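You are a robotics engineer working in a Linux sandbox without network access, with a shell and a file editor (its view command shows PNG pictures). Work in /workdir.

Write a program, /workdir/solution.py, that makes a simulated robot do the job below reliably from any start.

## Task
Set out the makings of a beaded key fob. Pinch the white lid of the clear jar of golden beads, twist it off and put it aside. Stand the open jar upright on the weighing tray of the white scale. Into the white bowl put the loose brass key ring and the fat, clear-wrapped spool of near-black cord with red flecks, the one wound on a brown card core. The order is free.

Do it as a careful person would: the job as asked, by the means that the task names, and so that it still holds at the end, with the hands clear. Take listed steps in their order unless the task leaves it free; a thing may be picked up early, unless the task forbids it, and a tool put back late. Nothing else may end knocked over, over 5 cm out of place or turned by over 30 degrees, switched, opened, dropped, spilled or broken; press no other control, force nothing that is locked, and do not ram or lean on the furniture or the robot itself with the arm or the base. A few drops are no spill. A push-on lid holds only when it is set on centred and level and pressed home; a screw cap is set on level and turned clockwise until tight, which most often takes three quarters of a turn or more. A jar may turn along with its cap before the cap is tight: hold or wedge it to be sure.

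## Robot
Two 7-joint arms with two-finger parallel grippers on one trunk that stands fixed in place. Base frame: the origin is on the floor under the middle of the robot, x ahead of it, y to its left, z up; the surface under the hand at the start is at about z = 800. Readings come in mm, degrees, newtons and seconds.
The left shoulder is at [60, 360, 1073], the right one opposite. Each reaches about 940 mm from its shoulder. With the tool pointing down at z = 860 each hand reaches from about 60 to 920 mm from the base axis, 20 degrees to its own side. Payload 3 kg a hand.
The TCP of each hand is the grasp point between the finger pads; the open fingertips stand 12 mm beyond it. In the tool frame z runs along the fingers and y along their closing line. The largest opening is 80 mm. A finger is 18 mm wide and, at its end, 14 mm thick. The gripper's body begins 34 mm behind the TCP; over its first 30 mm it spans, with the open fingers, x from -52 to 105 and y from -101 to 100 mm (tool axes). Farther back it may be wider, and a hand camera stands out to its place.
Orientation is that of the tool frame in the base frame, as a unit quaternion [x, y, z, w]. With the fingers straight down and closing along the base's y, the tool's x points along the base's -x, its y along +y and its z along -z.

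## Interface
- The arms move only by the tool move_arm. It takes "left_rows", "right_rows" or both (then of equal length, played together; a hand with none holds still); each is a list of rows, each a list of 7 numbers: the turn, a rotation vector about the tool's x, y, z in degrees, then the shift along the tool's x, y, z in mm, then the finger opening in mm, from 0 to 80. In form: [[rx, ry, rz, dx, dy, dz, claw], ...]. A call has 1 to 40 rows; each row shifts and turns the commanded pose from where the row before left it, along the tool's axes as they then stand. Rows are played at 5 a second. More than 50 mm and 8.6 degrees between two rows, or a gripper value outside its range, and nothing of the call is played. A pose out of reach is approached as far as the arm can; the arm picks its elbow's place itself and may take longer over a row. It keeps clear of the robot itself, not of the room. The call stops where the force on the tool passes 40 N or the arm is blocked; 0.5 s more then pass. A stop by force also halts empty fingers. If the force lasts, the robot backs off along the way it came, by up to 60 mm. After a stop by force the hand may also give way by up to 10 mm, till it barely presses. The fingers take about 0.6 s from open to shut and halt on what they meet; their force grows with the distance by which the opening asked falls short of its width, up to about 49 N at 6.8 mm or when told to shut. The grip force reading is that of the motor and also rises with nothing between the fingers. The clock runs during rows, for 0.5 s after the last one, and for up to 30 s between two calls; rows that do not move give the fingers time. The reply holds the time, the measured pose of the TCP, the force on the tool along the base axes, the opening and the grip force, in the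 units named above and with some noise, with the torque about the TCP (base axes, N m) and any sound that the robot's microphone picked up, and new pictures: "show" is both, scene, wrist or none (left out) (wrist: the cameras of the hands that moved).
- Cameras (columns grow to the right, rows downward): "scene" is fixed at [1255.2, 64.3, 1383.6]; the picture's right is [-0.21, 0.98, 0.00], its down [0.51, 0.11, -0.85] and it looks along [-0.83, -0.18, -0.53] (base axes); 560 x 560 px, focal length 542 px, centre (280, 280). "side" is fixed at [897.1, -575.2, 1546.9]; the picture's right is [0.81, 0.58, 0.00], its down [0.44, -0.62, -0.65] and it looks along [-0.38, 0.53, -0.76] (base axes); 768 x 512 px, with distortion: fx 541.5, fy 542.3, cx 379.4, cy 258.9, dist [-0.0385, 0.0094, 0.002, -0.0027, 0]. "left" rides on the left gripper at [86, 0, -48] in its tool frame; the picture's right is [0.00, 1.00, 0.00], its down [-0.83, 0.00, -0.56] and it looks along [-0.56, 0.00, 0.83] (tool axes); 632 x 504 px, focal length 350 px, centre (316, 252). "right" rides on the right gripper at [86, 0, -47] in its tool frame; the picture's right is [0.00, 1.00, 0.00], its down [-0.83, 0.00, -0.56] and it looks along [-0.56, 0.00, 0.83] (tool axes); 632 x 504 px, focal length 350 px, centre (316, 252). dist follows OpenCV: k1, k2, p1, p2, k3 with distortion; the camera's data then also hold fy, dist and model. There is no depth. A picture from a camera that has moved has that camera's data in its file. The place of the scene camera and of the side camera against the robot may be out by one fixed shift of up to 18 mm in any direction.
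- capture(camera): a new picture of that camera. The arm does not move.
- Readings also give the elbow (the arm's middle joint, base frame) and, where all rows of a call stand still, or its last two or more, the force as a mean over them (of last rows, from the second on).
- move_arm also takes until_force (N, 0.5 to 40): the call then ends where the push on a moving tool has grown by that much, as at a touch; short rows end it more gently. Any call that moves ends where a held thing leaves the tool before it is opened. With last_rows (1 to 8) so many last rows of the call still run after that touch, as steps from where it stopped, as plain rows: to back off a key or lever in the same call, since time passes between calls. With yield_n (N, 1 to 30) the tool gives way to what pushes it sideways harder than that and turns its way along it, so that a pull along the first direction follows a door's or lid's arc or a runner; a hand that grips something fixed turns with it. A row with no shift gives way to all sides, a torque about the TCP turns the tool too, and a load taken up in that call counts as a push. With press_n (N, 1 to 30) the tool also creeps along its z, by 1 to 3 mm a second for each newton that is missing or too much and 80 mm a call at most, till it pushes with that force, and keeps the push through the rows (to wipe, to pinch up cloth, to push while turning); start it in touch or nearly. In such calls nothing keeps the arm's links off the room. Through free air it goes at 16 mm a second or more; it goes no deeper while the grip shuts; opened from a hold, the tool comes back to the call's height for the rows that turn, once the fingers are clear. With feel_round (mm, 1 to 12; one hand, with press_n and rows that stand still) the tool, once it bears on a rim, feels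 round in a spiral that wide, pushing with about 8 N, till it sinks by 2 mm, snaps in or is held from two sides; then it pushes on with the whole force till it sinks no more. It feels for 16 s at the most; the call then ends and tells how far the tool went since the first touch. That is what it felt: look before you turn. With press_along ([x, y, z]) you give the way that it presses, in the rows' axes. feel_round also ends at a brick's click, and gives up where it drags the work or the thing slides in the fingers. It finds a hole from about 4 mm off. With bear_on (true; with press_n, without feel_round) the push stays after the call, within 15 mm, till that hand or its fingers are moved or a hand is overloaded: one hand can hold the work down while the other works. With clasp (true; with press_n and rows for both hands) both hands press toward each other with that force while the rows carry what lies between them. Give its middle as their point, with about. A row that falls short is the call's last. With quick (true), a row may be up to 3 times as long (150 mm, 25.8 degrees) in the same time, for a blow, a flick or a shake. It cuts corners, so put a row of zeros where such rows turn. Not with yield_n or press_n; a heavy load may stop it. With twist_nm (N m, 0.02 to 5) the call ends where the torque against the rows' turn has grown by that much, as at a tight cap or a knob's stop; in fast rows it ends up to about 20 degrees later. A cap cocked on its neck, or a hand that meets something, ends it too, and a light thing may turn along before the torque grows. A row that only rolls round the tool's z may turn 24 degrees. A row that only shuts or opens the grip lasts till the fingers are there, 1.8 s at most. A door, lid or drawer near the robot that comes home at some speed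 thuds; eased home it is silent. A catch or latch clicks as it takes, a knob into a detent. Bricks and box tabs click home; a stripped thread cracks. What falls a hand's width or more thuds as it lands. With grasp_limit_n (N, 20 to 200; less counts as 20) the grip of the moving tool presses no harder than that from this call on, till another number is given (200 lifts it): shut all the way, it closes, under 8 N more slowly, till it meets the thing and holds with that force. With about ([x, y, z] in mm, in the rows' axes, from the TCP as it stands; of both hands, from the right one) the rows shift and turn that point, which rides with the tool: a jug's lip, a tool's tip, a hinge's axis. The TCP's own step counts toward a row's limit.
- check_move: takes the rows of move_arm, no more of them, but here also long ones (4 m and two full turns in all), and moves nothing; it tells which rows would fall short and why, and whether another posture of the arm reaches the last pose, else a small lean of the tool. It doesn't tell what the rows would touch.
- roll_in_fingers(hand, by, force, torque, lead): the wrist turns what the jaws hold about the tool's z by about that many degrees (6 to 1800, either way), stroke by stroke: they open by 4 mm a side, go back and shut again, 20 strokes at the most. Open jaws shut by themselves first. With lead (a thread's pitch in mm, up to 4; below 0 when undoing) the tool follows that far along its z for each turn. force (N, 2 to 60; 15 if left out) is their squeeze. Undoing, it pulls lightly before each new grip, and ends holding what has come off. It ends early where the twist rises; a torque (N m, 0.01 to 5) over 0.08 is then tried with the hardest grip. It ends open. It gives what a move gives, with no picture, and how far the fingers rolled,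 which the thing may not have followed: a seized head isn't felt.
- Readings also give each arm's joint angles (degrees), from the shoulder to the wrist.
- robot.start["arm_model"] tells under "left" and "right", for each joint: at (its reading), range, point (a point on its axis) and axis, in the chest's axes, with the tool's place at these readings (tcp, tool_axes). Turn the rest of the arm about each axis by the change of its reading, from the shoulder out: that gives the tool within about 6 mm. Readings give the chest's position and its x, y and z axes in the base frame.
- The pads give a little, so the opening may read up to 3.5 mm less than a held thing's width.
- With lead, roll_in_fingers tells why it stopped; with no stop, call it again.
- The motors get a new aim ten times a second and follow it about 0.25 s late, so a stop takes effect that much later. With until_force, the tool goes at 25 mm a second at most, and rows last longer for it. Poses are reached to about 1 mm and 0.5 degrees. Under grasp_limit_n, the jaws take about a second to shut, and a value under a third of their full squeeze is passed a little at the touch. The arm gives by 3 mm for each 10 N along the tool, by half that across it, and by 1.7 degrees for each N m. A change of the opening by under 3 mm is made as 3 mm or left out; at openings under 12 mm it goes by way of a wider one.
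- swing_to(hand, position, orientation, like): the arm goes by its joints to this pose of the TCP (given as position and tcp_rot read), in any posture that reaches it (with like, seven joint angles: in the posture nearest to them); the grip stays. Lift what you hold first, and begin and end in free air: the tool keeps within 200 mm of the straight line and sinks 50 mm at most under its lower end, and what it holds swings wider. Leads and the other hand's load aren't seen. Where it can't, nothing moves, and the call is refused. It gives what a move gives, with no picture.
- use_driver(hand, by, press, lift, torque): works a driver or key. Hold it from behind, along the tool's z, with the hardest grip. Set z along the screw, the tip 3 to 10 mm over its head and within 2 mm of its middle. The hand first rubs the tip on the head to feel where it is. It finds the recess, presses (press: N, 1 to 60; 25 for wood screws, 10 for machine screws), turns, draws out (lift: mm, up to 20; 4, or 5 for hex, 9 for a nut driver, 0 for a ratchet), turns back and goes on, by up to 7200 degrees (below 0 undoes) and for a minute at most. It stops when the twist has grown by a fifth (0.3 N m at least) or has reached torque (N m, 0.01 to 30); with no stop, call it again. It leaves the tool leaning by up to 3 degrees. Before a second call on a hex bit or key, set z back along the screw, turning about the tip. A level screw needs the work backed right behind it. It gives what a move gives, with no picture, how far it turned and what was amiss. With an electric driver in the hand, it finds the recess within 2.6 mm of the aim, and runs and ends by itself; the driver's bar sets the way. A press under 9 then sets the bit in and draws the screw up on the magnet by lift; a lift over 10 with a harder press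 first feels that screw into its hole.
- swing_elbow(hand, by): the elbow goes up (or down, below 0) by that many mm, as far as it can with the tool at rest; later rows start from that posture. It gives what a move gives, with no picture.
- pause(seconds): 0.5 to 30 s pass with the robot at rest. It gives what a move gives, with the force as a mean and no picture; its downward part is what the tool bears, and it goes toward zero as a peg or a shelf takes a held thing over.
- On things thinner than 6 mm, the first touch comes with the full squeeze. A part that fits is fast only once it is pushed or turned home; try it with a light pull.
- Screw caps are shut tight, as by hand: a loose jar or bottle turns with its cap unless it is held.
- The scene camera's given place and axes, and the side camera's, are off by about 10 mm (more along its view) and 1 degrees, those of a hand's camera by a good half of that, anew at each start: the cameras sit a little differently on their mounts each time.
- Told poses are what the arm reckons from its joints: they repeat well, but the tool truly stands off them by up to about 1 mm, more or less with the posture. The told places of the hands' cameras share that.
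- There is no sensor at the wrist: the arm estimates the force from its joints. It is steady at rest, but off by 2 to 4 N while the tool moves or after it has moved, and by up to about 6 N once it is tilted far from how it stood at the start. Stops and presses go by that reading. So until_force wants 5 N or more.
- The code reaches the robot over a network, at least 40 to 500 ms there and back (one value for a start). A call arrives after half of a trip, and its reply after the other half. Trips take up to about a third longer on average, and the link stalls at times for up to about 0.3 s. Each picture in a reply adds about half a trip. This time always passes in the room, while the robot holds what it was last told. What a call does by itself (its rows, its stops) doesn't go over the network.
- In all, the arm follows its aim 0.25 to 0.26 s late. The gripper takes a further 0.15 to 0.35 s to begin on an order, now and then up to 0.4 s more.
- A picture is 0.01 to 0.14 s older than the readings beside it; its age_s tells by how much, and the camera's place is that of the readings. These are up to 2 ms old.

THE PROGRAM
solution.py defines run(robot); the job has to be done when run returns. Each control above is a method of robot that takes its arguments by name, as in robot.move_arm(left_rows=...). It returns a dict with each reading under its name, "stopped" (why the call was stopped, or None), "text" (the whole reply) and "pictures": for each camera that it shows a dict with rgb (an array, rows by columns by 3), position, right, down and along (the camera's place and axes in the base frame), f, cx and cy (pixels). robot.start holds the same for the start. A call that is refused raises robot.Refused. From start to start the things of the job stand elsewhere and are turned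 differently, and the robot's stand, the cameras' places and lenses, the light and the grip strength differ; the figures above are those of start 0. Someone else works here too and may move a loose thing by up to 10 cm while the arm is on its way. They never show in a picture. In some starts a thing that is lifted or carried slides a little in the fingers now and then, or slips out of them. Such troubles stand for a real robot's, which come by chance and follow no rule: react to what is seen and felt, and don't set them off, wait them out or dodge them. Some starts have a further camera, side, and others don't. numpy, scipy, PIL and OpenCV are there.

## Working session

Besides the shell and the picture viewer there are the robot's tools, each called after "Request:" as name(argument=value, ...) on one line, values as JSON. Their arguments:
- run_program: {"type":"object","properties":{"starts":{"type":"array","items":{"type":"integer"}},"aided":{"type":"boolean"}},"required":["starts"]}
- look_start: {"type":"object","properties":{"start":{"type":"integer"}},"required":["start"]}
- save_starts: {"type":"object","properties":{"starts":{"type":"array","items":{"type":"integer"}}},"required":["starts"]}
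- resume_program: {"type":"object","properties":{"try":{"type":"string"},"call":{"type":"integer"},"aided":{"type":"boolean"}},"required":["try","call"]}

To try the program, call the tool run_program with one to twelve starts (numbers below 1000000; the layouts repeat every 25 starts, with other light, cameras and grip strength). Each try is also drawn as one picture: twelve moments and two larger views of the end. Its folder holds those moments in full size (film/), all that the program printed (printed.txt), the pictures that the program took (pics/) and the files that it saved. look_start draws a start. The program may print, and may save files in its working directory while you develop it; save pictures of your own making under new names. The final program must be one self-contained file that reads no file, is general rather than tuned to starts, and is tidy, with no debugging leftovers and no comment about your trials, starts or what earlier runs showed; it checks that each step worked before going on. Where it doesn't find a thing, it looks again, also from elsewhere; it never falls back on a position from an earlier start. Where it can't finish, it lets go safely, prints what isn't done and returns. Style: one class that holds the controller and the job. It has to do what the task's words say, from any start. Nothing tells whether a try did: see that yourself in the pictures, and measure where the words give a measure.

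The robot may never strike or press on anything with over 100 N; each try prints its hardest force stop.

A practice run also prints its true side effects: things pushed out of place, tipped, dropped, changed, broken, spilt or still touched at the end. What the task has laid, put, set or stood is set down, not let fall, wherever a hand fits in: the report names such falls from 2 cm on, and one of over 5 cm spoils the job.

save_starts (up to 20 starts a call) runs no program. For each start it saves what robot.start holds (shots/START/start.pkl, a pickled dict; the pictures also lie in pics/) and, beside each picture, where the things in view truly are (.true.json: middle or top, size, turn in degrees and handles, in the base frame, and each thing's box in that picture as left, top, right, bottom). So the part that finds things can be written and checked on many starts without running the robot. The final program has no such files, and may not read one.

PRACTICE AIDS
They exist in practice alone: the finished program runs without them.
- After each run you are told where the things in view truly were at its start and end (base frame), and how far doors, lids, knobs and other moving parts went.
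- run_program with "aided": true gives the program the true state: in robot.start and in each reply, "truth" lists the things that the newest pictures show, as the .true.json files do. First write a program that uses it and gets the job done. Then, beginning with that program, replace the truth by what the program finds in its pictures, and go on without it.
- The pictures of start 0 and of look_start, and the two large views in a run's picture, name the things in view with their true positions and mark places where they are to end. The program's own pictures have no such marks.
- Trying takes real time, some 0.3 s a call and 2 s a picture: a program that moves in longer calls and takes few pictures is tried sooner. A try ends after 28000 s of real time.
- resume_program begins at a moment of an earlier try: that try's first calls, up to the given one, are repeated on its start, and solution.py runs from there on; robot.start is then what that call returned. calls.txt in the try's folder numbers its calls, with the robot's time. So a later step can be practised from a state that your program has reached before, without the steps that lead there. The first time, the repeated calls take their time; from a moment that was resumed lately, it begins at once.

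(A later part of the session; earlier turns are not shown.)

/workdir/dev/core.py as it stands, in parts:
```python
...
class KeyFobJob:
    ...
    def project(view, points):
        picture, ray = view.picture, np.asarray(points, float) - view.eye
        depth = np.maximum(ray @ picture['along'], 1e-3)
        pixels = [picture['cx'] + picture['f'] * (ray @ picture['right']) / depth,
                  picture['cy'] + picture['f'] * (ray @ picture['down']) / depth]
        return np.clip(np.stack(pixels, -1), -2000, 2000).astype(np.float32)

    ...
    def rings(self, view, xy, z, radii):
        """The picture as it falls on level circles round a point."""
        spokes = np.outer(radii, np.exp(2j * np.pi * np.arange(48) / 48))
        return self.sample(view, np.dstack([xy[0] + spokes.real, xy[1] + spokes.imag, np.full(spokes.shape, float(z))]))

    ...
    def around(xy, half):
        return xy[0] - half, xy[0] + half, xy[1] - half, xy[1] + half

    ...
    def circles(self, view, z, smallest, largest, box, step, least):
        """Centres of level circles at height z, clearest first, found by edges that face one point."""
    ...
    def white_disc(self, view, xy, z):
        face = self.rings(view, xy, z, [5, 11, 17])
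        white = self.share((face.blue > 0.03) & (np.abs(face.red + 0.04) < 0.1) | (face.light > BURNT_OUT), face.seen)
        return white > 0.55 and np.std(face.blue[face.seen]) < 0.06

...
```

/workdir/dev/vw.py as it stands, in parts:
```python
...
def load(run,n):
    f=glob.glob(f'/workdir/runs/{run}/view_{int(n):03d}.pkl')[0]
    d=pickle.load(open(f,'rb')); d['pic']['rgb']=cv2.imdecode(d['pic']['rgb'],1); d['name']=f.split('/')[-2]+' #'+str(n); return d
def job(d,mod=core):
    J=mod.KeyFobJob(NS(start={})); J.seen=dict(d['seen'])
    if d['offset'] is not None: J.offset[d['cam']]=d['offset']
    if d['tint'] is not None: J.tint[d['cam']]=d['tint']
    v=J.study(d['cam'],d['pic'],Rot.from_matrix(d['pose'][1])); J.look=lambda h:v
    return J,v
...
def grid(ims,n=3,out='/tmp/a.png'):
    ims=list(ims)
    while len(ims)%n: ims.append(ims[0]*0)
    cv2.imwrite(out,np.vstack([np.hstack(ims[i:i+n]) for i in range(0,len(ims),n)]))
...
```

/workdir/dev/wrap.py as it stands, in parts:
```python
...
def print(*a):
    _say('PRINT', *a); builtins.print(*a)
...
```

Request:
run_program(starts=[96,97,98,99,100,101,102,103,104,105,106,107], aided=true)

```text
start 96: the program ran to its end; ended at 217 s after 109 calls; force stops 0; side effects: none; picture: runs/028_start96/film.png
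truly, at the start (base frame, mm): bead jar middle [617.0, -213.0, 846.0], turned 174.0 degrees; wrapped red and teal spool middle [711.0, -281.0, 818.0], turned -90.0 degrees; bead bowl top [626.0, 73.0, 807.0], turned 72.0 degrees; brass key ring middle [610.0, -48.0, 802.0], turned -158.0 degrees; bench scale pan top [678.0, 240.0, 818.0], turned -90.0 degrees; bead jar lid middle [617.0, -213.0, 889.0], turned 174.0 degrees; bench scale tare button middle [574.0, 185.0, 819.0], slid to -0.0 (shut 0.0, open 2.0); bench scale middle [660.0, 240.0, 809.0], turned -90.0 degrees; bead bowl middle [626.0, 73.0, 823.0], turned 72.0 degrees; wrapped lilac spool middle [827.0, 142.0, 814.0], turned 174.0 degrees; wrapped coral spool middle [838.0, 186.0, 814.0], turned 72.0 degrees; wrapped ivory spool middle [854.0, 294.0, 814.0], turned 46.0 degrees; iceland blue cord spool middle [903.0, -2.0, 922.0], turned -90.0 degrees; sea blue cord spool middle [932.0, -3.0, 956.0], turned -90.0 degrees; blossom twin pack middle [885.0, 239.0, 814.0], turned -52.0 degrees; blue cord cone middle [905.0, 350.0, 862.0], turned -90.0 degrees
truly, at the end (base frame, mm): bead jar middle [674.0, 254.0, 864.0], turned 87.0 degrees; wrapped red and teal spool middle [615.0, 87.0, 836.0], turned -94.0 degrees; bead bowl top [629.0, 74.0, 807.0], turned 74.0 degrees; brass key ring middle [628.0, 76.0, 809.0], turned 121.0 degrees; bench scale pan top [678.0, 240.0, 818.0], turned -90.0 degrees; bead jar lid middle [613.0, -344.0, 807.0], turned -77.0 degrees; order card middle [620.0, 670.0, 800.0], turned -94.0 degrees; bench scale tare button middle [574.0, 185.0, 819.0], slid to -0.0 (shut 0.0, open 2.0); bench scale middle [660.0, 240.0, 809.0], turned -90.0 degrees
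truly, parts that move: bench scale tare button slides from 0 (shut) to 2 (open) mm: -0 at the start, -0 to -0 on the way, -0 at the end; mailing box lid turns from 0 (shut) to 115 (open) degrees: -0 at the start, -0 to -0 on the way, -0 at the end
Done: the lid twisted off and put aside
Done: the open jar on the scale
Done: the key ring in the bowl
Done: the spool in the bowl

start 97: the program ran to its end; ended at 112 s after 88 calls; force stops 0; side effects: none; picture: runs/028_start97/film.png
truly, at the start (base frame, mm): bead jar middle [673.0, -44.0, 846.0], turned -5.0 degrees; wrapped red and teal spool middle [661.0, -281.0, 818.0], turned -90.0 degrees; bead bowl top [648.0, 71.0, 807.0], turned 71.0 degrees; brass key ring middle [610.0, -74.0, 802.0], turned -82.0 degrees; bench scale pan top [628.0, 240.0, 818.0], turned -90.0 degrees; bead jar lid middle [673.0, -44.0, 889.0], turned -5.0 degrees; bench scale middle [610.0, 240.0, 809.0], turned -90.0 degrees; bench scale tare button middle [524.0, 185.0, 819.0], slid to -0.0 (shut 0.0, open 2.0); bead bowl middle [648.0, 71.0, 823.0], turned 71.0 degrees; wrapped coral spool middle [788.0, 186.0, 814.0], turned 72.0 degrees; wrapped ivory spool middle [804.0, 293.0, 814.0], turned 46.0 degrees; wrapped lilac spool middle [777.0, 141.0, 814.0], turned 174.0 degrees; empty bobbin middle [785.0, 395.0, 822.0], turned 110.0 degrees; jade blue cord spool middle [853.0, -91.0, 922.0], turned -90.0 degrees; blue cord cone middle [855.0, 350.0, 862.0], turned -90.0 degrees; blossom twin pack middle [835.0, 239.0, 814.0], turned -52.0 degrees
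truly, at the end (base frame, mm): bead jar middle [673.0, -44.0, 846.0], turned -5.0 degrees; wrapped red and teal spool middle [661.0, -281.0, 818.0], turned -90.0 degrees; bead bowl top [648.0, 71.0, 807.0], turned 71.0 degrees; brass key ring middle [610.0, -74.0, 802.0], turned -82.0 degrees; bench scale pan top [628.0, 240.0, 818.0], turned -90.0 degrees; order card middle [570.0, 670.0, 800.0], turned -94.0 degrees; bench scale middle [610.0, 240.0, 809.0], turned -90.0 degrees; bench scale tare button middle [524.0, 185.0, 819.0], slid to -0.0 (shut 0.0, open 2.0); sponge middle [570.0, -750.0, 816.0]
truly, parts that move: bench scale tare button slides from 0 (shut) to 2 (open) mm: -0 at the start, -0 to -0 on the way, -0 at the end
Trouble: the looks at the closed jar do not agree.
Trouble: the looks at the closed jar do not agree.
Trouble: the looks at the closed jar do not agree.
Trouble: the looks at the closed jar do not agree.
Trouble: the looks at the closed jar do not agree.
Trouble: the looks at the closed jar do not agree.
Not done: the lid twisted off and put aside
Not done: the open jar on the scale
Not done: the key ring in the bowl
Not done: the spool in the bowl

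start 98: the program ran to its end; ended at 260 s after 139 calls; force stops 0; side effects: none; picture: runs/028_start98/film.png
truly, at the start (base frame, mm): bead jar middle [578.0, -354.0, 846.0], turned 7.0 degrees; wrapped red and teal spool middle [711.0, -281.0, 818.0], turned -90.0 degrees; bead bowl top [693.0, 77.0, 807.0], turned 0.0 degrees; brass key ring middle [666.0, -30.0, 802.0], turned -164.0 degrees; bench scale pan top [678.0, 240.0, 818.0], turned -90.0 degrees; bead jar lid middle [578.0, -354.0, 889.0], turned 7.0 degrees; bead bowl middle [693.0, 77.0, 823.0], turned 0.0 degrees; bench scale tare button middle [574.0, 185.0, 819.0], slid to -0.0 (shut 0.0, open 2.0); bench scale middle [660.0, 240.0, 809.0], turned -90.0 degrees; wrapped lilac spool middle [827.0, 142.0, 814.0], turned 174.0 degrees; wrapped coral spool middle [838.0, 186.0, 814.0], turned 72.0 degrees; iceland blue cord spool middle [903.0, -2.0, 922.0], turned -90.0 degrees; sea blue cord spool middle [932.0, -3.0, 956.0], turned -90.0 degrees; prussian blue cord spool middle [903.0, -32.0, 922.0], turned -90.0 degrees; wave blue cord spool middle [932.0, -32.0, 956.0], turned -90.0 degrees; clear pack of orange cord middle [887.0, 114.0, 815.0], turned -90.0 degrees
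truly, at the end (base frame, mm): bead jar middle [668.0, 238.0, 864.0], turned -50.0 degrees; wrapped red and teal spool middle [681.0, 83.0, 845.0], turned 29.0 degrees; bead bowl top [687.0, 75.0, 807.0], turned -3.0 degrees; brass key ring middle [684.0, 77.0, 809.0], turned 116.0 degrees; bench scale pan top [678.0, 240.0, 818.0], turned -90.0 degrees; bead jar lid middle [613.0, -360.0, 807.0], turned 138.0 degrees; order card middle [620.0, 670.0, 800.0], turned -94.0 degrees; bench scale tare button middle [574.0, 185.0, 819.0], slid to -0.0 (shut 0.0, open 2.0); bench scale middle [660.0, 240.0, 809.0], turned -90.0 degrees
truly, parts that move: bench scale tare button slides from 0 (shut) to 2 (open) mm: -0 at the start, -0 to -0 on the way, -0 at the end; mailing box lid turns from 0 (shut) to 115 (open) degrees: -0 at the start, -0 to -0 on the way, -0 at the end
Trouble: the closed jar slipped out of the fingers.
Trouble: the spool slipped out of the fingers.
Done: the lid twisted off and put aside
Done: the open jar on the scale
Done: the key ring in the bowl
Done: the spool in the bowl

start 99: the program ran to its end; ended at 228 s after 108 calls; force stops 0; side effects: brass key ring was let fall 3 cm into its place; picture: runs/028_start99/film.png
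truly, at the start (base frame, mm): bead jar middle [604.0, -269.0, 846.0], turned 140.0 degrees; wrapped red and teal spool middle [711.0, -281.0, 818.0], turned -90.0 degrees; bead bowl top [672.0, 48.0, 807.0], turned 167.0 degrees; brass key ring middle [663.0, -31.0, 802.0], turned 98.0 degrees; bench scale pan top [678.0, 240.0, 818.0], turned -90.0 degrees; bead jar lid middle [604.0, -269.0, 889.0], turned 140.0 degrees; bench scale tare button middle [574.0, 185.0, 819.0], slid to -0.0 (shut 0.0, open 2.0); bench scale middle [660.0, 240.0, 809.0], turned -90.0 degrees; bead bowl middle [672.0, 48.0, 823.0], turned 167.0 degrees; wrapped lilac spool middle [827.0, 141.0, 814.0], turned 174.0 degrees; wrapped coral spool middle [838.0, 186.0, 814.0], turned 72.0 degrees
truly, at the end (base frame, mm): bead jar middle [679.0, 243.0, 864.0], turned 45.0 degrees; wrapped red and teal spool middle [655.0, 61.0, 840.0], turned -97.0 degrees; bead bowl top [672.0, 48.0, 807.0], turned 167.0 degrees; brass key ring middle [670.0, 41.0, 809.0], turned -34.0 degrees; bench scale pan top [678.0, 240.0, 818.0], turned -90.0 degrees; bead jar lid middle [615.0, -380.0, 807.0], turned -111.0 degrees; order card middle [620.0, 670.0, 800.0], turned -94.0 degrees; bench scale tare button middle [574.0, 185.0, 819.0], slid to -0.0 (shut 0.0, open 2.0); bench scale middle [660.0, 240.0, 809.0], turned -90.0 degrees
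truly, parts that move: bench scale tare button slides from 0 (shut) to 2 (open) mm: -0 at the start, -0 to -0 on the way, -0 at the end; mailing box lid turns from 0 (shut) to 115 (open) degrees: -0 at the start, -0 to -0 on the way, -0 at the end
Trouble: the ring slipped out of the fingers.
Done: the lid twisted off and put aside
Done: the open jar on the scale
Done: the key ring in the bowl
Done: the spool in the bowl

start 100: the program ran to its end; ended at 250 s after 130 calls; force stops 0; side effects: none; picture: runs/028_start100/film.png
truly, at the start (base frame, mm): bead jar middle [607.0, -393.0, 846.0], turned -58.0 degrees; wrapped red and teal spool middle [711.0, -331.0, 818.0], turned -90.0 degrees; bead bowl top [692.0, 10.0, 807.0], turned -104.0 degrees; brass key ring middle [543.0, -74.0, 802.0], turned 144.0 degrees; bench scale pan top [678.0, 190.0, 818.0], turned -90.0 degrees; bead jar lid middle [607.0, -393.0, 889.0], turned -58.0 degrees; bench scale tare button middle [574.0, 135.0, 819.0], slid to -0.0 (shut 0.0, open 2.0); bench scale middle [660.0, 190.0, 809.0], turned -90.0 degrees; bead bowl middle [692.0, 10.0, 823.0], turned -104.0 degrees; wrapped lilac spool middle [827.0, 92.0, 814.0], turned 174.0 degrees; wrapped coral spool middle [838.0, 136.0, 814.0], turned 72.0 degrees; iceland blue cord spool middle [903.0, -52.0, 922.0], turned -90.0 degrees; sea blue cord spool middle [932.0, -53.0, 956.0], turned -90.0 degrees; wrapped ivory spool middle [854.0, 244.0, 814.0], turned 46.0 degrees; blossom twin pack middle [885.0, 189.0, 814.0], turned -52.0 degrees; blue cord cone middle [905.0, 300.0, 862.0], turned -90.0 degrees
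truly, at the end (base frame, mm): bead jar middle [685.0, 188.0, 864.0], turned -151.0 degrees; wrapped red and teal spool middle [681.0, 15.0, 844.0], turned 34.0 degrees; bead bowl top [689.0, 10.0, 807.0], turned -105.0 degrees; brass key ring middle [687.0, 9.0, 809.0], turned 142.0 degrees; bench scale pan top [678.0, 190.0, 818.0], turned -90.0 degrees; order card middle [620.0, 620.0, 800.0], turned -94.0 degrees; bead jar lid middle [618.0, -258.0, 807.0], turned 52.0 degrees
truly, parts that move: bench scale tare button slides from 0 (shut) to 2 (open) mm: -0 at the start, -0 to -0 on the way, -0 at the end; mailing box lid turns from 0 (shut) to 115 (open) degrees: -0 at the start, -0 to -0 on the way, -0 at the end
Trouble: the hand met something beside the spool.
Done: the lid twisted off and put aside
Done: the open jar on the scale
Done: the key ring in the bowl
Done: the spool in the bowl

start 101: the program ran to its end; ended at 200 s after 107 calls; force stops 0; side effects: none; picture: runs/028_start101/film.png
truly, at the start (base frame, mm): bead jar middle [690.0, -250.0, 846.0], turned -15.0 degrees; wrapped red and teal spool middle [661.0, -331.0, 818.0], turned -90.0 degrees; bead bowl top [576.0, 15.0, 807.0], turned -150.0 degrees; brass key ring middle [513.0, -88.0, 802.0], turned 175.0 degrees; bench scale pan top [628.0, 190.0, 818.0], turned -90.0 degrees; bench scale middle [610.0, 190.0, 809.0], turned -90.0 degrees; bead jar lid middle [690.0, -250.0, 889.0], turned -15.0 degrees; bench scale tare button middle [524.0, 135.0, 819.0], slid to -0.0 (shut 0.0, open 2.0); wrapped ivory spool middle [804.0, 243.0, 814.0], turned 46.0 degrees; wrapped coral spool middle [788.0, 136.0, 814.0], turned 72.0 degrees; blue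 cord cone middle [855.0, 300.0, 862.0], turned -90.0 degrees; empty bobbin middle [785.0, 345.0, 822.0], turned 110.0 degrees; wrapped lilac spool middle [777.0, 91.0, 814.0], turned 174.0 degrees; bead bowl middle [576.0, 15.0, 823.0], turned -150.0 degrees; blossom twin pack middle [835.0, 189.0, 814.0], turned -52.0 degrees; empty bobbin middle [775.0, 390.0, 822.0], turned 70.0 degrees
truly, at the end (base frame, mm): bead jar middle [624.0, 182.0, 864.0], turned -105.0 degrees; wrapped red and teal spool middle [565.0, 25.0, 839.0], turned -99.0 degrees; bead bowl top [577.0, 15.0, 807.0], turned -149.0 degrees; brass key ring middle [575.0, 16.0, 809.0], turned 116.0 degrees; bench scale pan top [628.0, 190.0, 818.0], turned -90.0 degrees; order card middle [570.0, 620.0, 800.0], turned -94.0 degrees; bead jar lid middle [558.0, -285.0, 807.0], turned 94.0 degrees
truly, parts that move: bench scale tare button slides from 0 (shut) to 2 (open) mm: -0 at the start, -0 to -0 on the way, -0 at the end; mailing box lid turns from 0 (shut) to 115 (open) degrees: -0 at the start, -0 to -0 on the way, -0 at the end
Done: the lid twisted off and put aside
Done: the open jar on the scale
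Done: the key ring in the bowl
Done: the spool in the bowl

start 102: the program ran to its end; ended at 128 s after 97 calls; force stops 0; side effects: bead jar tipped; picture: runs/028_start102/film.png
truly, at the start (base frame, mm): bead jar middle [636.0, -361.0, 846.0], turned 100.0 degrees; wrapped red and teal spool middle [761.0, -331.0, 818.0], turned -90.0 degrees; bead bowl top [655.0, 18.0, 807.0], turned 176.0 degrees; brass key ring middle [643.0, -92.0, 802.0], turned -29.0 degrees; bench scale pan top [728.0, 190.0, 818.0], turned -90.0 degrees; bead jar lid middle [636.0, -361.0, 889.0], turned 100.0 degrees; bench scale tare button middle [624.0, 135.0, 819.0], slid to -0.0 (shut 0.0, open 2.0); bench scale middle [710.0, 190.0, 809.0], turned -90.0 degrees; bead bowl middle [655.0, 18.0, 823.0], turned 176.0 degrees
truly, at the end (base frame, mm): bead jar middle [731.0, -273.0, 830.0], turned 113.0 degrees; wrapped red and teal spool middle [761.0, -331.0, 818.0], turned -90.0 degrees; bead bowl top [655.0, 18.0, 807.0], turned 176.0 degrees; brass key ring middle [643.0, -92.0, 802.0], turned -29.0 degrees; bench scale pan top [728.0, 190.0, 818.0], turned -90.0 degrees; order card middle [670.0, 620.0, 800.0], turned -94.0 degrees
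truly, parts that move: bench scale tare button slides from 0 (shut) to 2 (open) mm: -0 at the start, -0 to -0 on the way, -0 at the end; mailing box lid turns from 0 (shut) to 115 (open) degrees: -0 at the start, -0 to -0 on the way, -0 at the end
Trouble: the closed jar slipped out of the fingers.
Trouble: the closed jar is not to be seen.
Trouble: the closed jar is not to be seen.
Trouble: the closed jar is not to be seen.
Trouble: the closed jar is not to be seen.
Trouble: the closed jar is not to be seen.
Not done: the lid twisted off and put aside
Not done: the open jar on the scale
Not done: the key ring in the bowl
Not done: the spool in the bowl

start 103: the program ran to its end; ended at 250 s after 131 calls; force stops 0; side effects: none; picture: runs/028_start103/film.png
truly, at the start (base frame, mm): bead jar middle [616.0, -234.0, 846.0], turned 105.0 degrees; wrapped red and teal spool middle [661.0, -331.0, 818.0], turned -90.0 degrees; bead bowl top [562.0, 0.0, 807.0], turned -68.0 degrees; brass key ring middle [590.0, -111.0, 802.0], turned 96.0 degrees; bench scale pan top [628.0, 190.0, 818.0], turned -90.0 degrees; bead jar lid middle [616.0, -234.0, 889.0], turned 105.0 degrees; bench scale middle [610.0, 190.0, 809.0], turned -90.0 degrees; bench scale tare button middle [524.0, 135.0, 819.0], slid to -0.0 (shut 0.0, open 2.0); wrapped lilac spool middle [777.0, 92.0, 814.0], turned 174.0 degrees; sea blue cord spool middle [882.0, -53.0, 956.0], turned -90.0 degrees; wrapped coral spool middle [788.0, 136.0, 814.0], turned 72.0 degrees; iceland blue cord spool middle [853.0, -52.0, 922.0], turned -90.0 degrees; bead bowl middle [562.0, 0.0, 823.0], turned -68.0 degrees; wave blue cord spool middle [882.0, -82.0, 956.0], turned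 -90.0 degrees; prussian blue cord spool middle [853.0, -82.0, 922.0], turned -90.0 degrees; wrapped ivory spool middle [804.0, 244.0, 814.0], turned 46.0 degrees
truly, at the end (base frame, mm): bead jar middle [626.0, 190.0, 864.0], turned 15.0 degrees; wrapped red and teal spool middle [543.0, 13.0, 834.0], turned -82.0 degrees; bead bowl top [562.0, 0.0, 807.0], turned -69.0 degrees; brass key ring middle [564.0, 0.0, 809.0], turned -10.0 degrees; bench scale pan top [628.0, 190.0, 818.0], turned -90.0 degrees; order card middle [570.0, 620.0, 800.0], turned -94.0 degrees; bench scale middle [610.0, 190.0, 809.0], turned -90.0 degrees
truly, parts that move: bench scale tare button slides from 0 (shut) to 2 (open) mm: -0 at the start, -0 to -0 on the way, -0 at the end; mailing box lid turns from 0 (shut) to 115 (open) degrees: -0 at the start, -0 to -0 on the way, -0 at the end
Trouble: the open jar slipped out of the fingers.
Trouble: the open jar slipped out of the fingers.
Done: the lid twisted off and put aside
Done: the open jar on the scale
Done: the key ring in the bowl
Done: the spool in the bowl

start 104: the program ran to its end; ended at 221 s after 112 calls; force stops 0; side effects: none; picture: runs/028_start104/film.png
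truly, at the start (base frame, mm): bead jar middle [604.0, -166.0, 846.0], turned 13.0 degrees; wrapped red and teal spool middle [661.0, -331.0, 818.0], turned -90.0 degrees; bead bowl top [631.0, 4.0, 807.0], turned 37.0 degrees; brass key ring middle [610.0, -90.0, 802.0], turned -53.0 degrees; bench scale pan top [628.0, 190.0, 818.0], turned -90.0 degrees; bench scale tare button middle [524.0, 135.0, 819.0], slid to -0.0 (shut 0.0, open 2.0); bead jar lid middle [604.0, -166.0, 889.0], turned 13.0 degrees; bench scale middle [610.0, 190.0, 809.0], turned -90.0 degrees; bead bowl middle [631.0, 4.0, 823.0], turned 37.0 degrees; jade blue cord spool middle [853.0, -141.0, 922.0], turned -90.0 degrees; wrapped coral spool middle [788.0, 136.0, 814.0], turned 72.0 degrees; wrapped lilac spool middle [777.0, 92.0, 814.0], turned 174.0 degrees; navy twin pack middle [812.0, -260.0, 814.0], turned -93.0 degrees; kraft sample tray middle [870.0, -120.0, 944.0], turned -90.0 degrees; whale-fall blue cord spool middle [853.0, -111.0, 922.0], turned -90.0 degrees; moonlight blue cord spool middle [882.0, -112.0, 956.0], turned -90.0 degrees
truly, at the end (base frame, mm): bead jar middle [632.0, 186.0, 864.0], turned -84.0 degrees; wrapped red and teal spool middle [617.0, 17.0, 837.0], turned -97.0 degrees; bead bowl top [631.0, 4.0, 807.0], turned 36.0 degrees; brass key ring middle [628.0, 5.0, 809.0], turned -133.0 degrees; bench scale pan top [628.0, 190.0, 818.0], turned -90.0 degrees; order card middle [570.0, 620.0, 800.0], turned -94.0 degrees; bead jar lid middle [560.0, -269.0, 807.0], turned 130.0 degrees; bench scale middle [610.0, 190.0, 809.0], turned -90.0 degrees
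truly, parts that move: bench scale tare button slides from 0 (shut) to 2 (open) mm: -0 at the start, -0 to -0 on the way, -0 at the end; mailing box lid turns from 0 (shut) to 115 (open) degrees: -0 at the start, -0 to -0 on the way, -0 at the end
Done: the lid twisted off and put aside
Done: the open jar on the scale
Done: the key ring in the bowl
Done: the spool in the bowl

start 105: the program ran to its end; ended at 233 s after 108 calls; force stops 0; side effects: none; picture: runs/028_start105/film.png
truly, at the start (base frame, mm): bead jar middle [715.0, -109.0, 846.0], turned -86.0 degrees; wrapped red and teal spool middle [661.0, -231.0, 818.0], turned -90.0 degrees; bead bowl top [544.0, 76.0, 807.0], turned -9.0 degrees; brass key ring middle [552.0, -17.0, 802.0], turned -113.0 degrees; bench scale pan top [628.0, 290.0, 818.0], turned -90.0 degrees; bench scale tare button middle [524.0, 235.0, 819.0], slid to -0.0 (shut 0.0, open 2.0); bench scale middle [610.0, 290.0, 809.0], turned -90.0 degrees; bead bowl middle [544.0, 76.0, 823.0], turned -9.0 degrees; bead jar lid middle [715.0, -109.0, 889.0], turned -86.0 degrees; wrapped lilac spool middle [777.0, 191.0, 814.0], turned 174.0 degrees; wrapped coral spool middle [788.0, 236.0, 814.0], turned 72.0 degrees; mailing box lid middle [806.0, -500.0, 842.0], turned to -0.0 degrees (shut 0.0, open 115.0); navy twin pack middle [812.0, -160.0, 814.0], turned -93.0 degrees; wrapped ivory spool middle [804.0, 343.0, 814.0], turned 46.0 degrees; jade blue cord spool middle [853.0, -41.0, 922.0], turned -90.0 degrees
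truly, at the end (base frame, mm): bead jar middle [629.0, 286.0, 864.0], turned -167.0 degrees; wrapped red and teal spool middle [527.0, 90.0, 835.0], turned -89.0 degrees; bead bowl top [545.0, 76.0, 807.0], turned -9.0 degrees; brass key ring middle [542.0, 77.0, 809.0], turned 152.0 degrees; bench scale pan top [628.0, 290.0, 818.0], turned -90.0 degrees; bench scale tare button middle [524.0, 235.0, 819.0], slid to -0.0 (shut 0.0, open 2.0); bench scale middle [610.0, 290.0, 809.0], turned -90.0 degrees; sponge middle [570.0, -700.0, 816.0]; order card middle [570.0, 720.0, 800.0], turned -94.0 degrees
truly, parts that move: bench scale tare button slides from 0 (shut) to 2 (open) mm: -0 at the start, -0 to -0 on the way, -0 at the end; mailing box lid turns from 0 (shut) to 115 (open) degrees: -0 at the start, -0 to -0 on the way, -0 at the end
Done: the lid twisted off and put aside
Done: the open jar on the scale
Done: the key ring in the bowl
Done: the spool in the bowl

start 106: the program ran to its end; ended at 237 s after 112 calls; force stops 0; side effects: none; picture: runs/028_start106/film.png
truly, at the start (base frame, mm): bead jar middle [513.0, -59.0, 846.0], turned -40.0 degrees; wrapped red and teal spool middle [661.0, -281.0, 818.0], turned -90.0 degrees; bead bowl top [605.0, 64.0, 807.0], turned 163.0 degrees; brass key ring middle [633.0, -42.0, 802.0], turned -85.0 degrees; bench scale pan top [628.0, 240.0, 818.0], turned -90.0 degrees; bead jar lid middle [513.0, -59.0, 889.0], turned -40.0 degrees; bench scale middle [610.0, 240.0, 809.0], turned -90.0 degrees; bench scale tare button middle [524.0, 185.0, 819.0], slid to -0.0 (shut 0.0, open 2.0); empty bobbin middle [785.0, 395.0, 822.0], turned 110.0 degrees; wrapped ivory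 spool middle [804.0, 293.0, 814.0], turned 46.0 degrees; blue cord cone middle [855.0, 350.0, 862.0], turned -90.0 degrees; empty bobbin middle [775.0, 440.0, 822.0], turned 70.0 degrees; wrapped coral spool middle [788.0, 186.0, 814.0], turned 72.0 degrees; bead bowl middle [605.0, 64.0, 823.0], turned 163.0 degrees; wrapped lilac spool middle [777.0, 141.0, 814.0], turned 174.0 degrees; blossom twin pack middle [835.0, 239.0, 814.0], turned -52.0 degrees
truly, at the end (base frame, mm): bead jar middle [631.0, 236.0, 864.0], turned -122.0 degrees; wrapped red and teal spool middle [594.0, 77.0, 838.0], turned -96.0 degrees; bead bowl top [604.0, 69.0, 807.0], turned 159.0 degrees; brass key ring middle [604.0, 63.0, 809.0], turned -174.0 degrees; bench scale pan top [628.0, 240.0, 818.0], turned -90.0 degrees; bead jar lid middle [553.0, -347.0, 807.0], turned 71.0 degrees; order card middle [570.0, 670.0, 800.0], turned -94.0 degrees; bench scale middle [610.0, 240.0, 809.0], turned -90.0 degrees; bench scale tare button middle [524.0, 185.0, 819.0], slid to -0.0 (shut 0.0, open 2.0); sponge middle [570.0, -750.0, 816.0]
truly, parts that move: bench scale tare button slides from 0 (shut) to 2 (open) mm: -0 at the start, -0 to -0 on the way, -0 at the end; mailing box lid turns from 0 (shut) to 115 (open) degrees: -0 at the start, -0 to -0 on the way, -0 at the end
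Done: the lid twisted off and put aside
Done: the open jar on the scale
Done: the key ring in the bowl
Done: the spool in the bowl

start 107: the program ran to its end; ended at 233 s after 108 calls; force stops 0; side effects: brass key ring was let fall 4 cm into its place; picture: runs/028_start107/film.png
truly, at the start (base frame, mm): bead jar middle [568.0, -327.0, 846.0], turned 9.0 degrees; wrapped red and teal spool middle [711.0, -281.0, 818.0], turned -90.0 degrees; bead bowl top [690.0, 61.0, 807.0], turned 174.0 degrees; brass key ring middle [671.0, -40.0, 802.0], turned 153.0 degrees; bench scale pan top [678.0, 240.0, 818.0], turned -90.0 degrees; bead jar lid middle [568.0, -327.0, 889.0], turned 9.0 degrees; bench scale tare button middle [574.0, 185.0, 819.0], slid to -0.0 (shut 0.0, open 2.0); bench scale middle [660.0, 240.0, 809.0], turned -90.0 degrees; navy twin pack middle [862.0, -210.0, 814.0], turned -93.0 degrees; bead bowl middle [690.0, 61.0, 823.0], turned 174.0 degrees; jade blue cord spool middle [903.0, -91.0, 922.0], turned -90.0 degrees; slate twin pack middle [870.0, -163.0, 814.0], turned -110.0 degrees; whale-fall blue cord spool middle [903.0, -61.0, 922.0], turned -90.0 degrees; kraft sample tray middle [920.0, -70.0, 944.0], turned -90.0 degrees; moonlight blue cord spool middle [932.0, -62.0, 956.0], turned -90.0 degrees
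truly, at the end (base frame, mm): bead jar middle [679.0, 230.0, 864.0], turned -76.0 degrees; wrapped red and teal spool middle [681.0, 70.0, 839.0], turned -98.0 degrees; bead bowl top [690.0, 61.0, 807.0], turned 175.0 degrees; brass key ring middle [687.0, 49.0, 809.0], turned 39.0 degrees; bench scale pan top [678.0, 240.0, 818.0], turned -90.0 degrees; bead jar lid middle [714.0, -413.0, 807.0], turned 119.0 degrees; order card middle [620.0, 670.0, 800.0], turned -94.0 degrees; bench scale tare button middle [574.0, 185.0, 819.0], slid to -0.0 (shut 0.0, open 2.0); bench scale middle [660.0, 240.0, 809.0], turned -90.0 degrees
truly, parts that move: bench scale tare button slides from 0 (shut) to 2 (open) mm: -0 at the start, -0 to -0 on the way, -0 at the end; mailing box lid turns from 0 (shut) to 115 (open) degrees: -0 at the start, -0 to -0 on the way, -0 at the end
Trouble: the ring slipped out of the fingers.
Done: the lid twisted off and put aside
Done: the open jar on the scale
Done: the key ring in the bowl
Done: the spool in the bowl
```

```bash
cd /workdir; sed -n 6,22p runs/028_start97/log.txt | cut -c1-140; echo; grep -B7 -m1 "slipped" runs/028_start102/log.txt | cut -c1-170; echo;  grep -B5 -m1 "slipped" runs/028_start98/log.txt | cut -c1-170; echo; grep -B7 -m1 "met some" runs/028_start100/log.txt | cut -c1-150; grep -B1 "slipped" runs/028_start103/log.txt | cut -c1-130; grep -h "calibrate" runs/0{16,17,20,28}*/log.txt | sed 's/.*None//' | tr -d '[]' | sort -u | awk '{printf "%.0f ", sqrt($1*$1+$2*$2)}' | tr ' ' '\n' | sort -n | tr '\n' ' '
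```

```text
#6 look r
      spot ['right', 'closed jar'] -> {'xy': [671.74, -35.36], 'z': 896.0, 'yaw': 0.0} 
      spot ['right', 'spool'] -> {'xy': [668.0, -290.0], 'z': 868.0, 'yaw': 0.0, 'upright': False, 'merit': 2.03} 
      spot ['right', 'bowl'] -> {'xy': [643.76, 80.23], 'z': 846.0, 'yaw': 0.0} 
#7 10.5 r sight.travel.move 7 [671.1, -35.1, 957.0] [0, 0, 40] F [-0.3, -0.2, -0.2] o 80.0 0.0 
#8 look r
      spot ['right', 'closed jar'] -> {'xy': [670.86, -47.3], 'z': 896.0, 'yaw': 0.0} 
#9 13.3 r sight.travel.move 10 [670.9, -47.3, 955.3] [0, 0, -40] F [-0.2, 0.1, 0.9] o 80.0 0.1 
#10 look r
      spot ['right', 'closed jar'] -> {'xy': [672.65, -42.51], 'z': 896.0, 'yaw': 0.0} 
#11 15.1 r sight.travel.move 5 [675.3, -46.0, 956.1] [0, 0, 0] F [0.2, 0.5, -0.4] o 80.0 0.1 
#12 look r
      spot ['right', 'closed jar'] -> {'xy': [662.73, -45.07], 'z': 896.0, 'yaw': 0.0} 
PRINT Trouble: the looks at the closed jar do not agree.
#13 16.3 l clear_hands.release.fingers 2 [439.8, 459.7, 1129.8] [0, 0, 0] F [-1.4, 0.3, -2.0] o 80.0 0.1 
#14 17.3 r clear_hands.release.fingers 2 [675.1, -45.9, 955.9] [0, 0, 0] F [0.2, 0.7, -0.3] o 80.0 0.1 
#15 18.1 r clear_hands.rise.move 1 [674.8, -45.9, 960.1] [0, 0, 0] F [-0.4, 0.8, -0.9] o 80.0 0.0 

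      calibrate ['right', 'closed jar'] -> None [-6.2 -2.9]
      free_place [] -> [684. -62.] 
      spot ['right', 'closed jar'] -> {'xy': [635.22, -362.06], 'z': 896.0, 'yaw': 0.0} 
#13 21.5 r loosen_lid.pinch_lid.lower 14 [635.4, -362.0, 892.7] [0, 0, 0] F [-1.2, -1.1, 1.7] o 80.0 0.0 
#14 23.0 r pinch_lid.grip.fingers 2 [635.3, -362.0, 892.8] [0, 0, 0] F [-1.3, -1.2, 1.4] o 49.4 38.9 
#15 24.2 r loosen_lid.rise.move 3 [635.3, -361.8, 953.6] [0, 0, 0] F [-0.7, -1.8, 0.4] o 49.4 38.4 
#16 25.7 r put_lid_aside.loosen_lid.move 11 [652.3, -272.3, 959.4] [13, -5, 10] F [0.4, -2.7, -1.4] o 0.0 0.0 stopped in row 4 (right hand): the held thing left the tool;
PRINT Trouble: the closed jar slipped out of the fingers.

      spot ['right', 'closed jar'] -> {'xy': [578.44, -353.07], 'z': 896.0, 'yaw': 0.0} 
#13 20.7 r loosen_lid.pinch_lid.lower 15 [578.4, -353.1, 892.7] [0, 0, 0] F [0.6, 0.2, -1.4] o 80.0 0.1 
#14 22.8 r pinch_lid.grip.fingers 2 [578.5, -353.3, 892.8] [0, 0, 0] F [0.5, 0.4, -1.3] o 49.7 47.6 
#15 24.0 r loosen_lid.rise.move 3 [578.2, -352.9, 953.5] [0, 0, 0] F [-0.2, 0.3, -2.4] o 49.7 48.1 
#16 25.9 r put_lid_aside.loosen_lid.move 9 [598.5, -203.4, 966.6] [27, -12, 19] F [0.0, 2.2, -0.1] o 0.0 36.5 stopped in row 7 (right hand): the held thing left the tool;
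PRINT Trouble: the closed jar slipped out of the fingers.

      spot ['right', 'spool'] -> {'xy': [722.0, -340.0], 'z': 868.0, 'yaw': 0.0, 'upright': False, 'merit': 2.02} 
#84 168.5 r sight.travel.move 6 [722.7, -340.3, 928.7] [0, 0, 0] F [0.0, 0.3, 0.9] o 80.0 0.0 
#85 look r
      spot ['right', 'spool'] -> {'xy': [722.03, -340.3], 'z': 868.0, 'yaw': -5.0, 'upright': False, 'merit': 1.88} 
#86 169.8 r put_spool_in_bowl.lower.move 1 [721.9, -340.7, 927.8] [0, 0, -5] F [0.1, -0.3, 0.4] o 80.0 0.0 
#87 174.1 r achieve.put_spool_in_bowl.lower 23 [722.2, -340.2, 848.5] [0, 0, -5] F [0.1, -1.2, 2.5] o 80.0 0.1 stopped in row 18 (right hand): the for
#88 175.2 r achieve.put_spool_in_bowl.lower 8 [722.0, -339.8, 848.6] [0, 0, -5] F [0.4, -0.9, 0.5] o 80.0 0.1 stopped in row 3 (right hand): the force
PRINT Trouble: the hand met something beside the spool.
#54 113.9 l stand_jar_on_scale.carry_jar.move 15 [660.8, -82.9, 923.7] [0, 0, -19] F [1.6, 0.8, 1.8] o 22.8 0.0 stopped in row 1 (
PRINT Trouble: the open jar slipped out of the fingers.
--
#67 135.7 l stand_jar_on_scale.carry_jar.move 15 [661.8, -77.1, 923.9] [0, 0, -18] F [0.8, -0.7, 1.1] o 17.4 0.0 stopped in row 1 
PRINT Trouble: the open jar slipped out of the fingers.
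0 1 1 1 1 1 1 1 2 2 2 2 2 2 2 3 3 3 3 3 3 3 3 3 3 4 4 4 4 4 4 4 4 4 4 5 5 5 5 5 5 5 5 5 5 5 6 6 6 6 6 6 6 6 6 7 7 7 7 7 7 7 8 8 8 8 8 8 8 8 8 8 9 9 9 9 10 10 10 10 10 10 10 10 11 11 12 12 12 15 15 
```

```bash
cd /workdir/dev; export OMP_NUM_THREADS=1 OPENBLAS_NUM_THREADS=1; python3 - <<'E'
from vw import *
ims=[]
for n in (8,10,12):
    d=load('028_start97',n); J,v=job(d); im=d['pic']['rgb'][...,::-1].copy()
    for k,xy in enumerate(J.circles(v,896,22,27,J.around(d['pose'][0][:2],30),1.0,0.3)):
        print(n,xy,J.white_disc(v,xy,896))
        for p in J.project(v,np.dstack([J.rings(v,xy,896,[24.7]).xy,np.full((1,48),896)]))[0]: cv2.circle(im,tuple(int(x) for x in p),1,[(0,0,255),(0,255,0),(255,0,0)][min(k,2)],-1)
    ims.append(im)
fs=sorted(glob.glob('/workdir/runs/028_start102/view_*.pkl'))
for f in fs[4:7]:
    d=load('028_start102',f[-7:-4]); ims.append(d['pic']['rgb'][...,::-1].copy()); print(f[-7:-4],[t for t in d['truth'] if 'bead jar' in t['name']])
grid(ims)
E
```

```text
8 [671.04057251 -47.1423188 ] True
10 [672.25555302 -42.48764869] True
10 [653.74137813 -28.56920232] False
12 [663.25114875 -45.07834762] True
12 [673.469817   -45.02564994] True
021 [{'name': 'bead jar', 'centre': [731.0, -273.0, 830.0], 'size': [60.0, 60.0, 93.0], 'yaw': 113.0, 'tilt': 90, 'foot_top_z': [795.0, 865.0]}, {'name': 'bead jar lid', 'centre': [770.0, -256.0, 830.0], 'size': [51.0, 51.0, 15.0], 'yaw': 113.0, 'tilt': 90, 'foot_top_z': [801.0, 859.0]}]
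023 [{'name': 'bead jar', 'centre': [731.0, -273.0, 830.0], 'size': [60.0, 60.0, 93.0], 'yaw': 113.0, 'tilt': 90, 'foot_top_z': [795.0, 865.0]}, {'name': 'bead jar lid', 'centre': [770.0, -256.0, 830.0], 'size': [51.0, 51.0, 15.0], 'yaw': 113.0, 'tilt': 90, 'foot_top_z': [801.0, 859.0]}]
025 [{'name': 'bead jar', 'centre': [731.0, -273.0, 830.0], 'size': [60.0, 60.0, 93.0], 'yaw': 113.0, 'tilt': 90, 'foot_top_z': [795.0, 865.0]}, {'name': 'bead jar lid', 'centre': [770.0, -256.0, 830.0], 'size': [51.0, 51.0, 15.0], 'yaw': 113.0, 'tilt': 90, 'foot_top_z': [801.0, 859.0]}]
```

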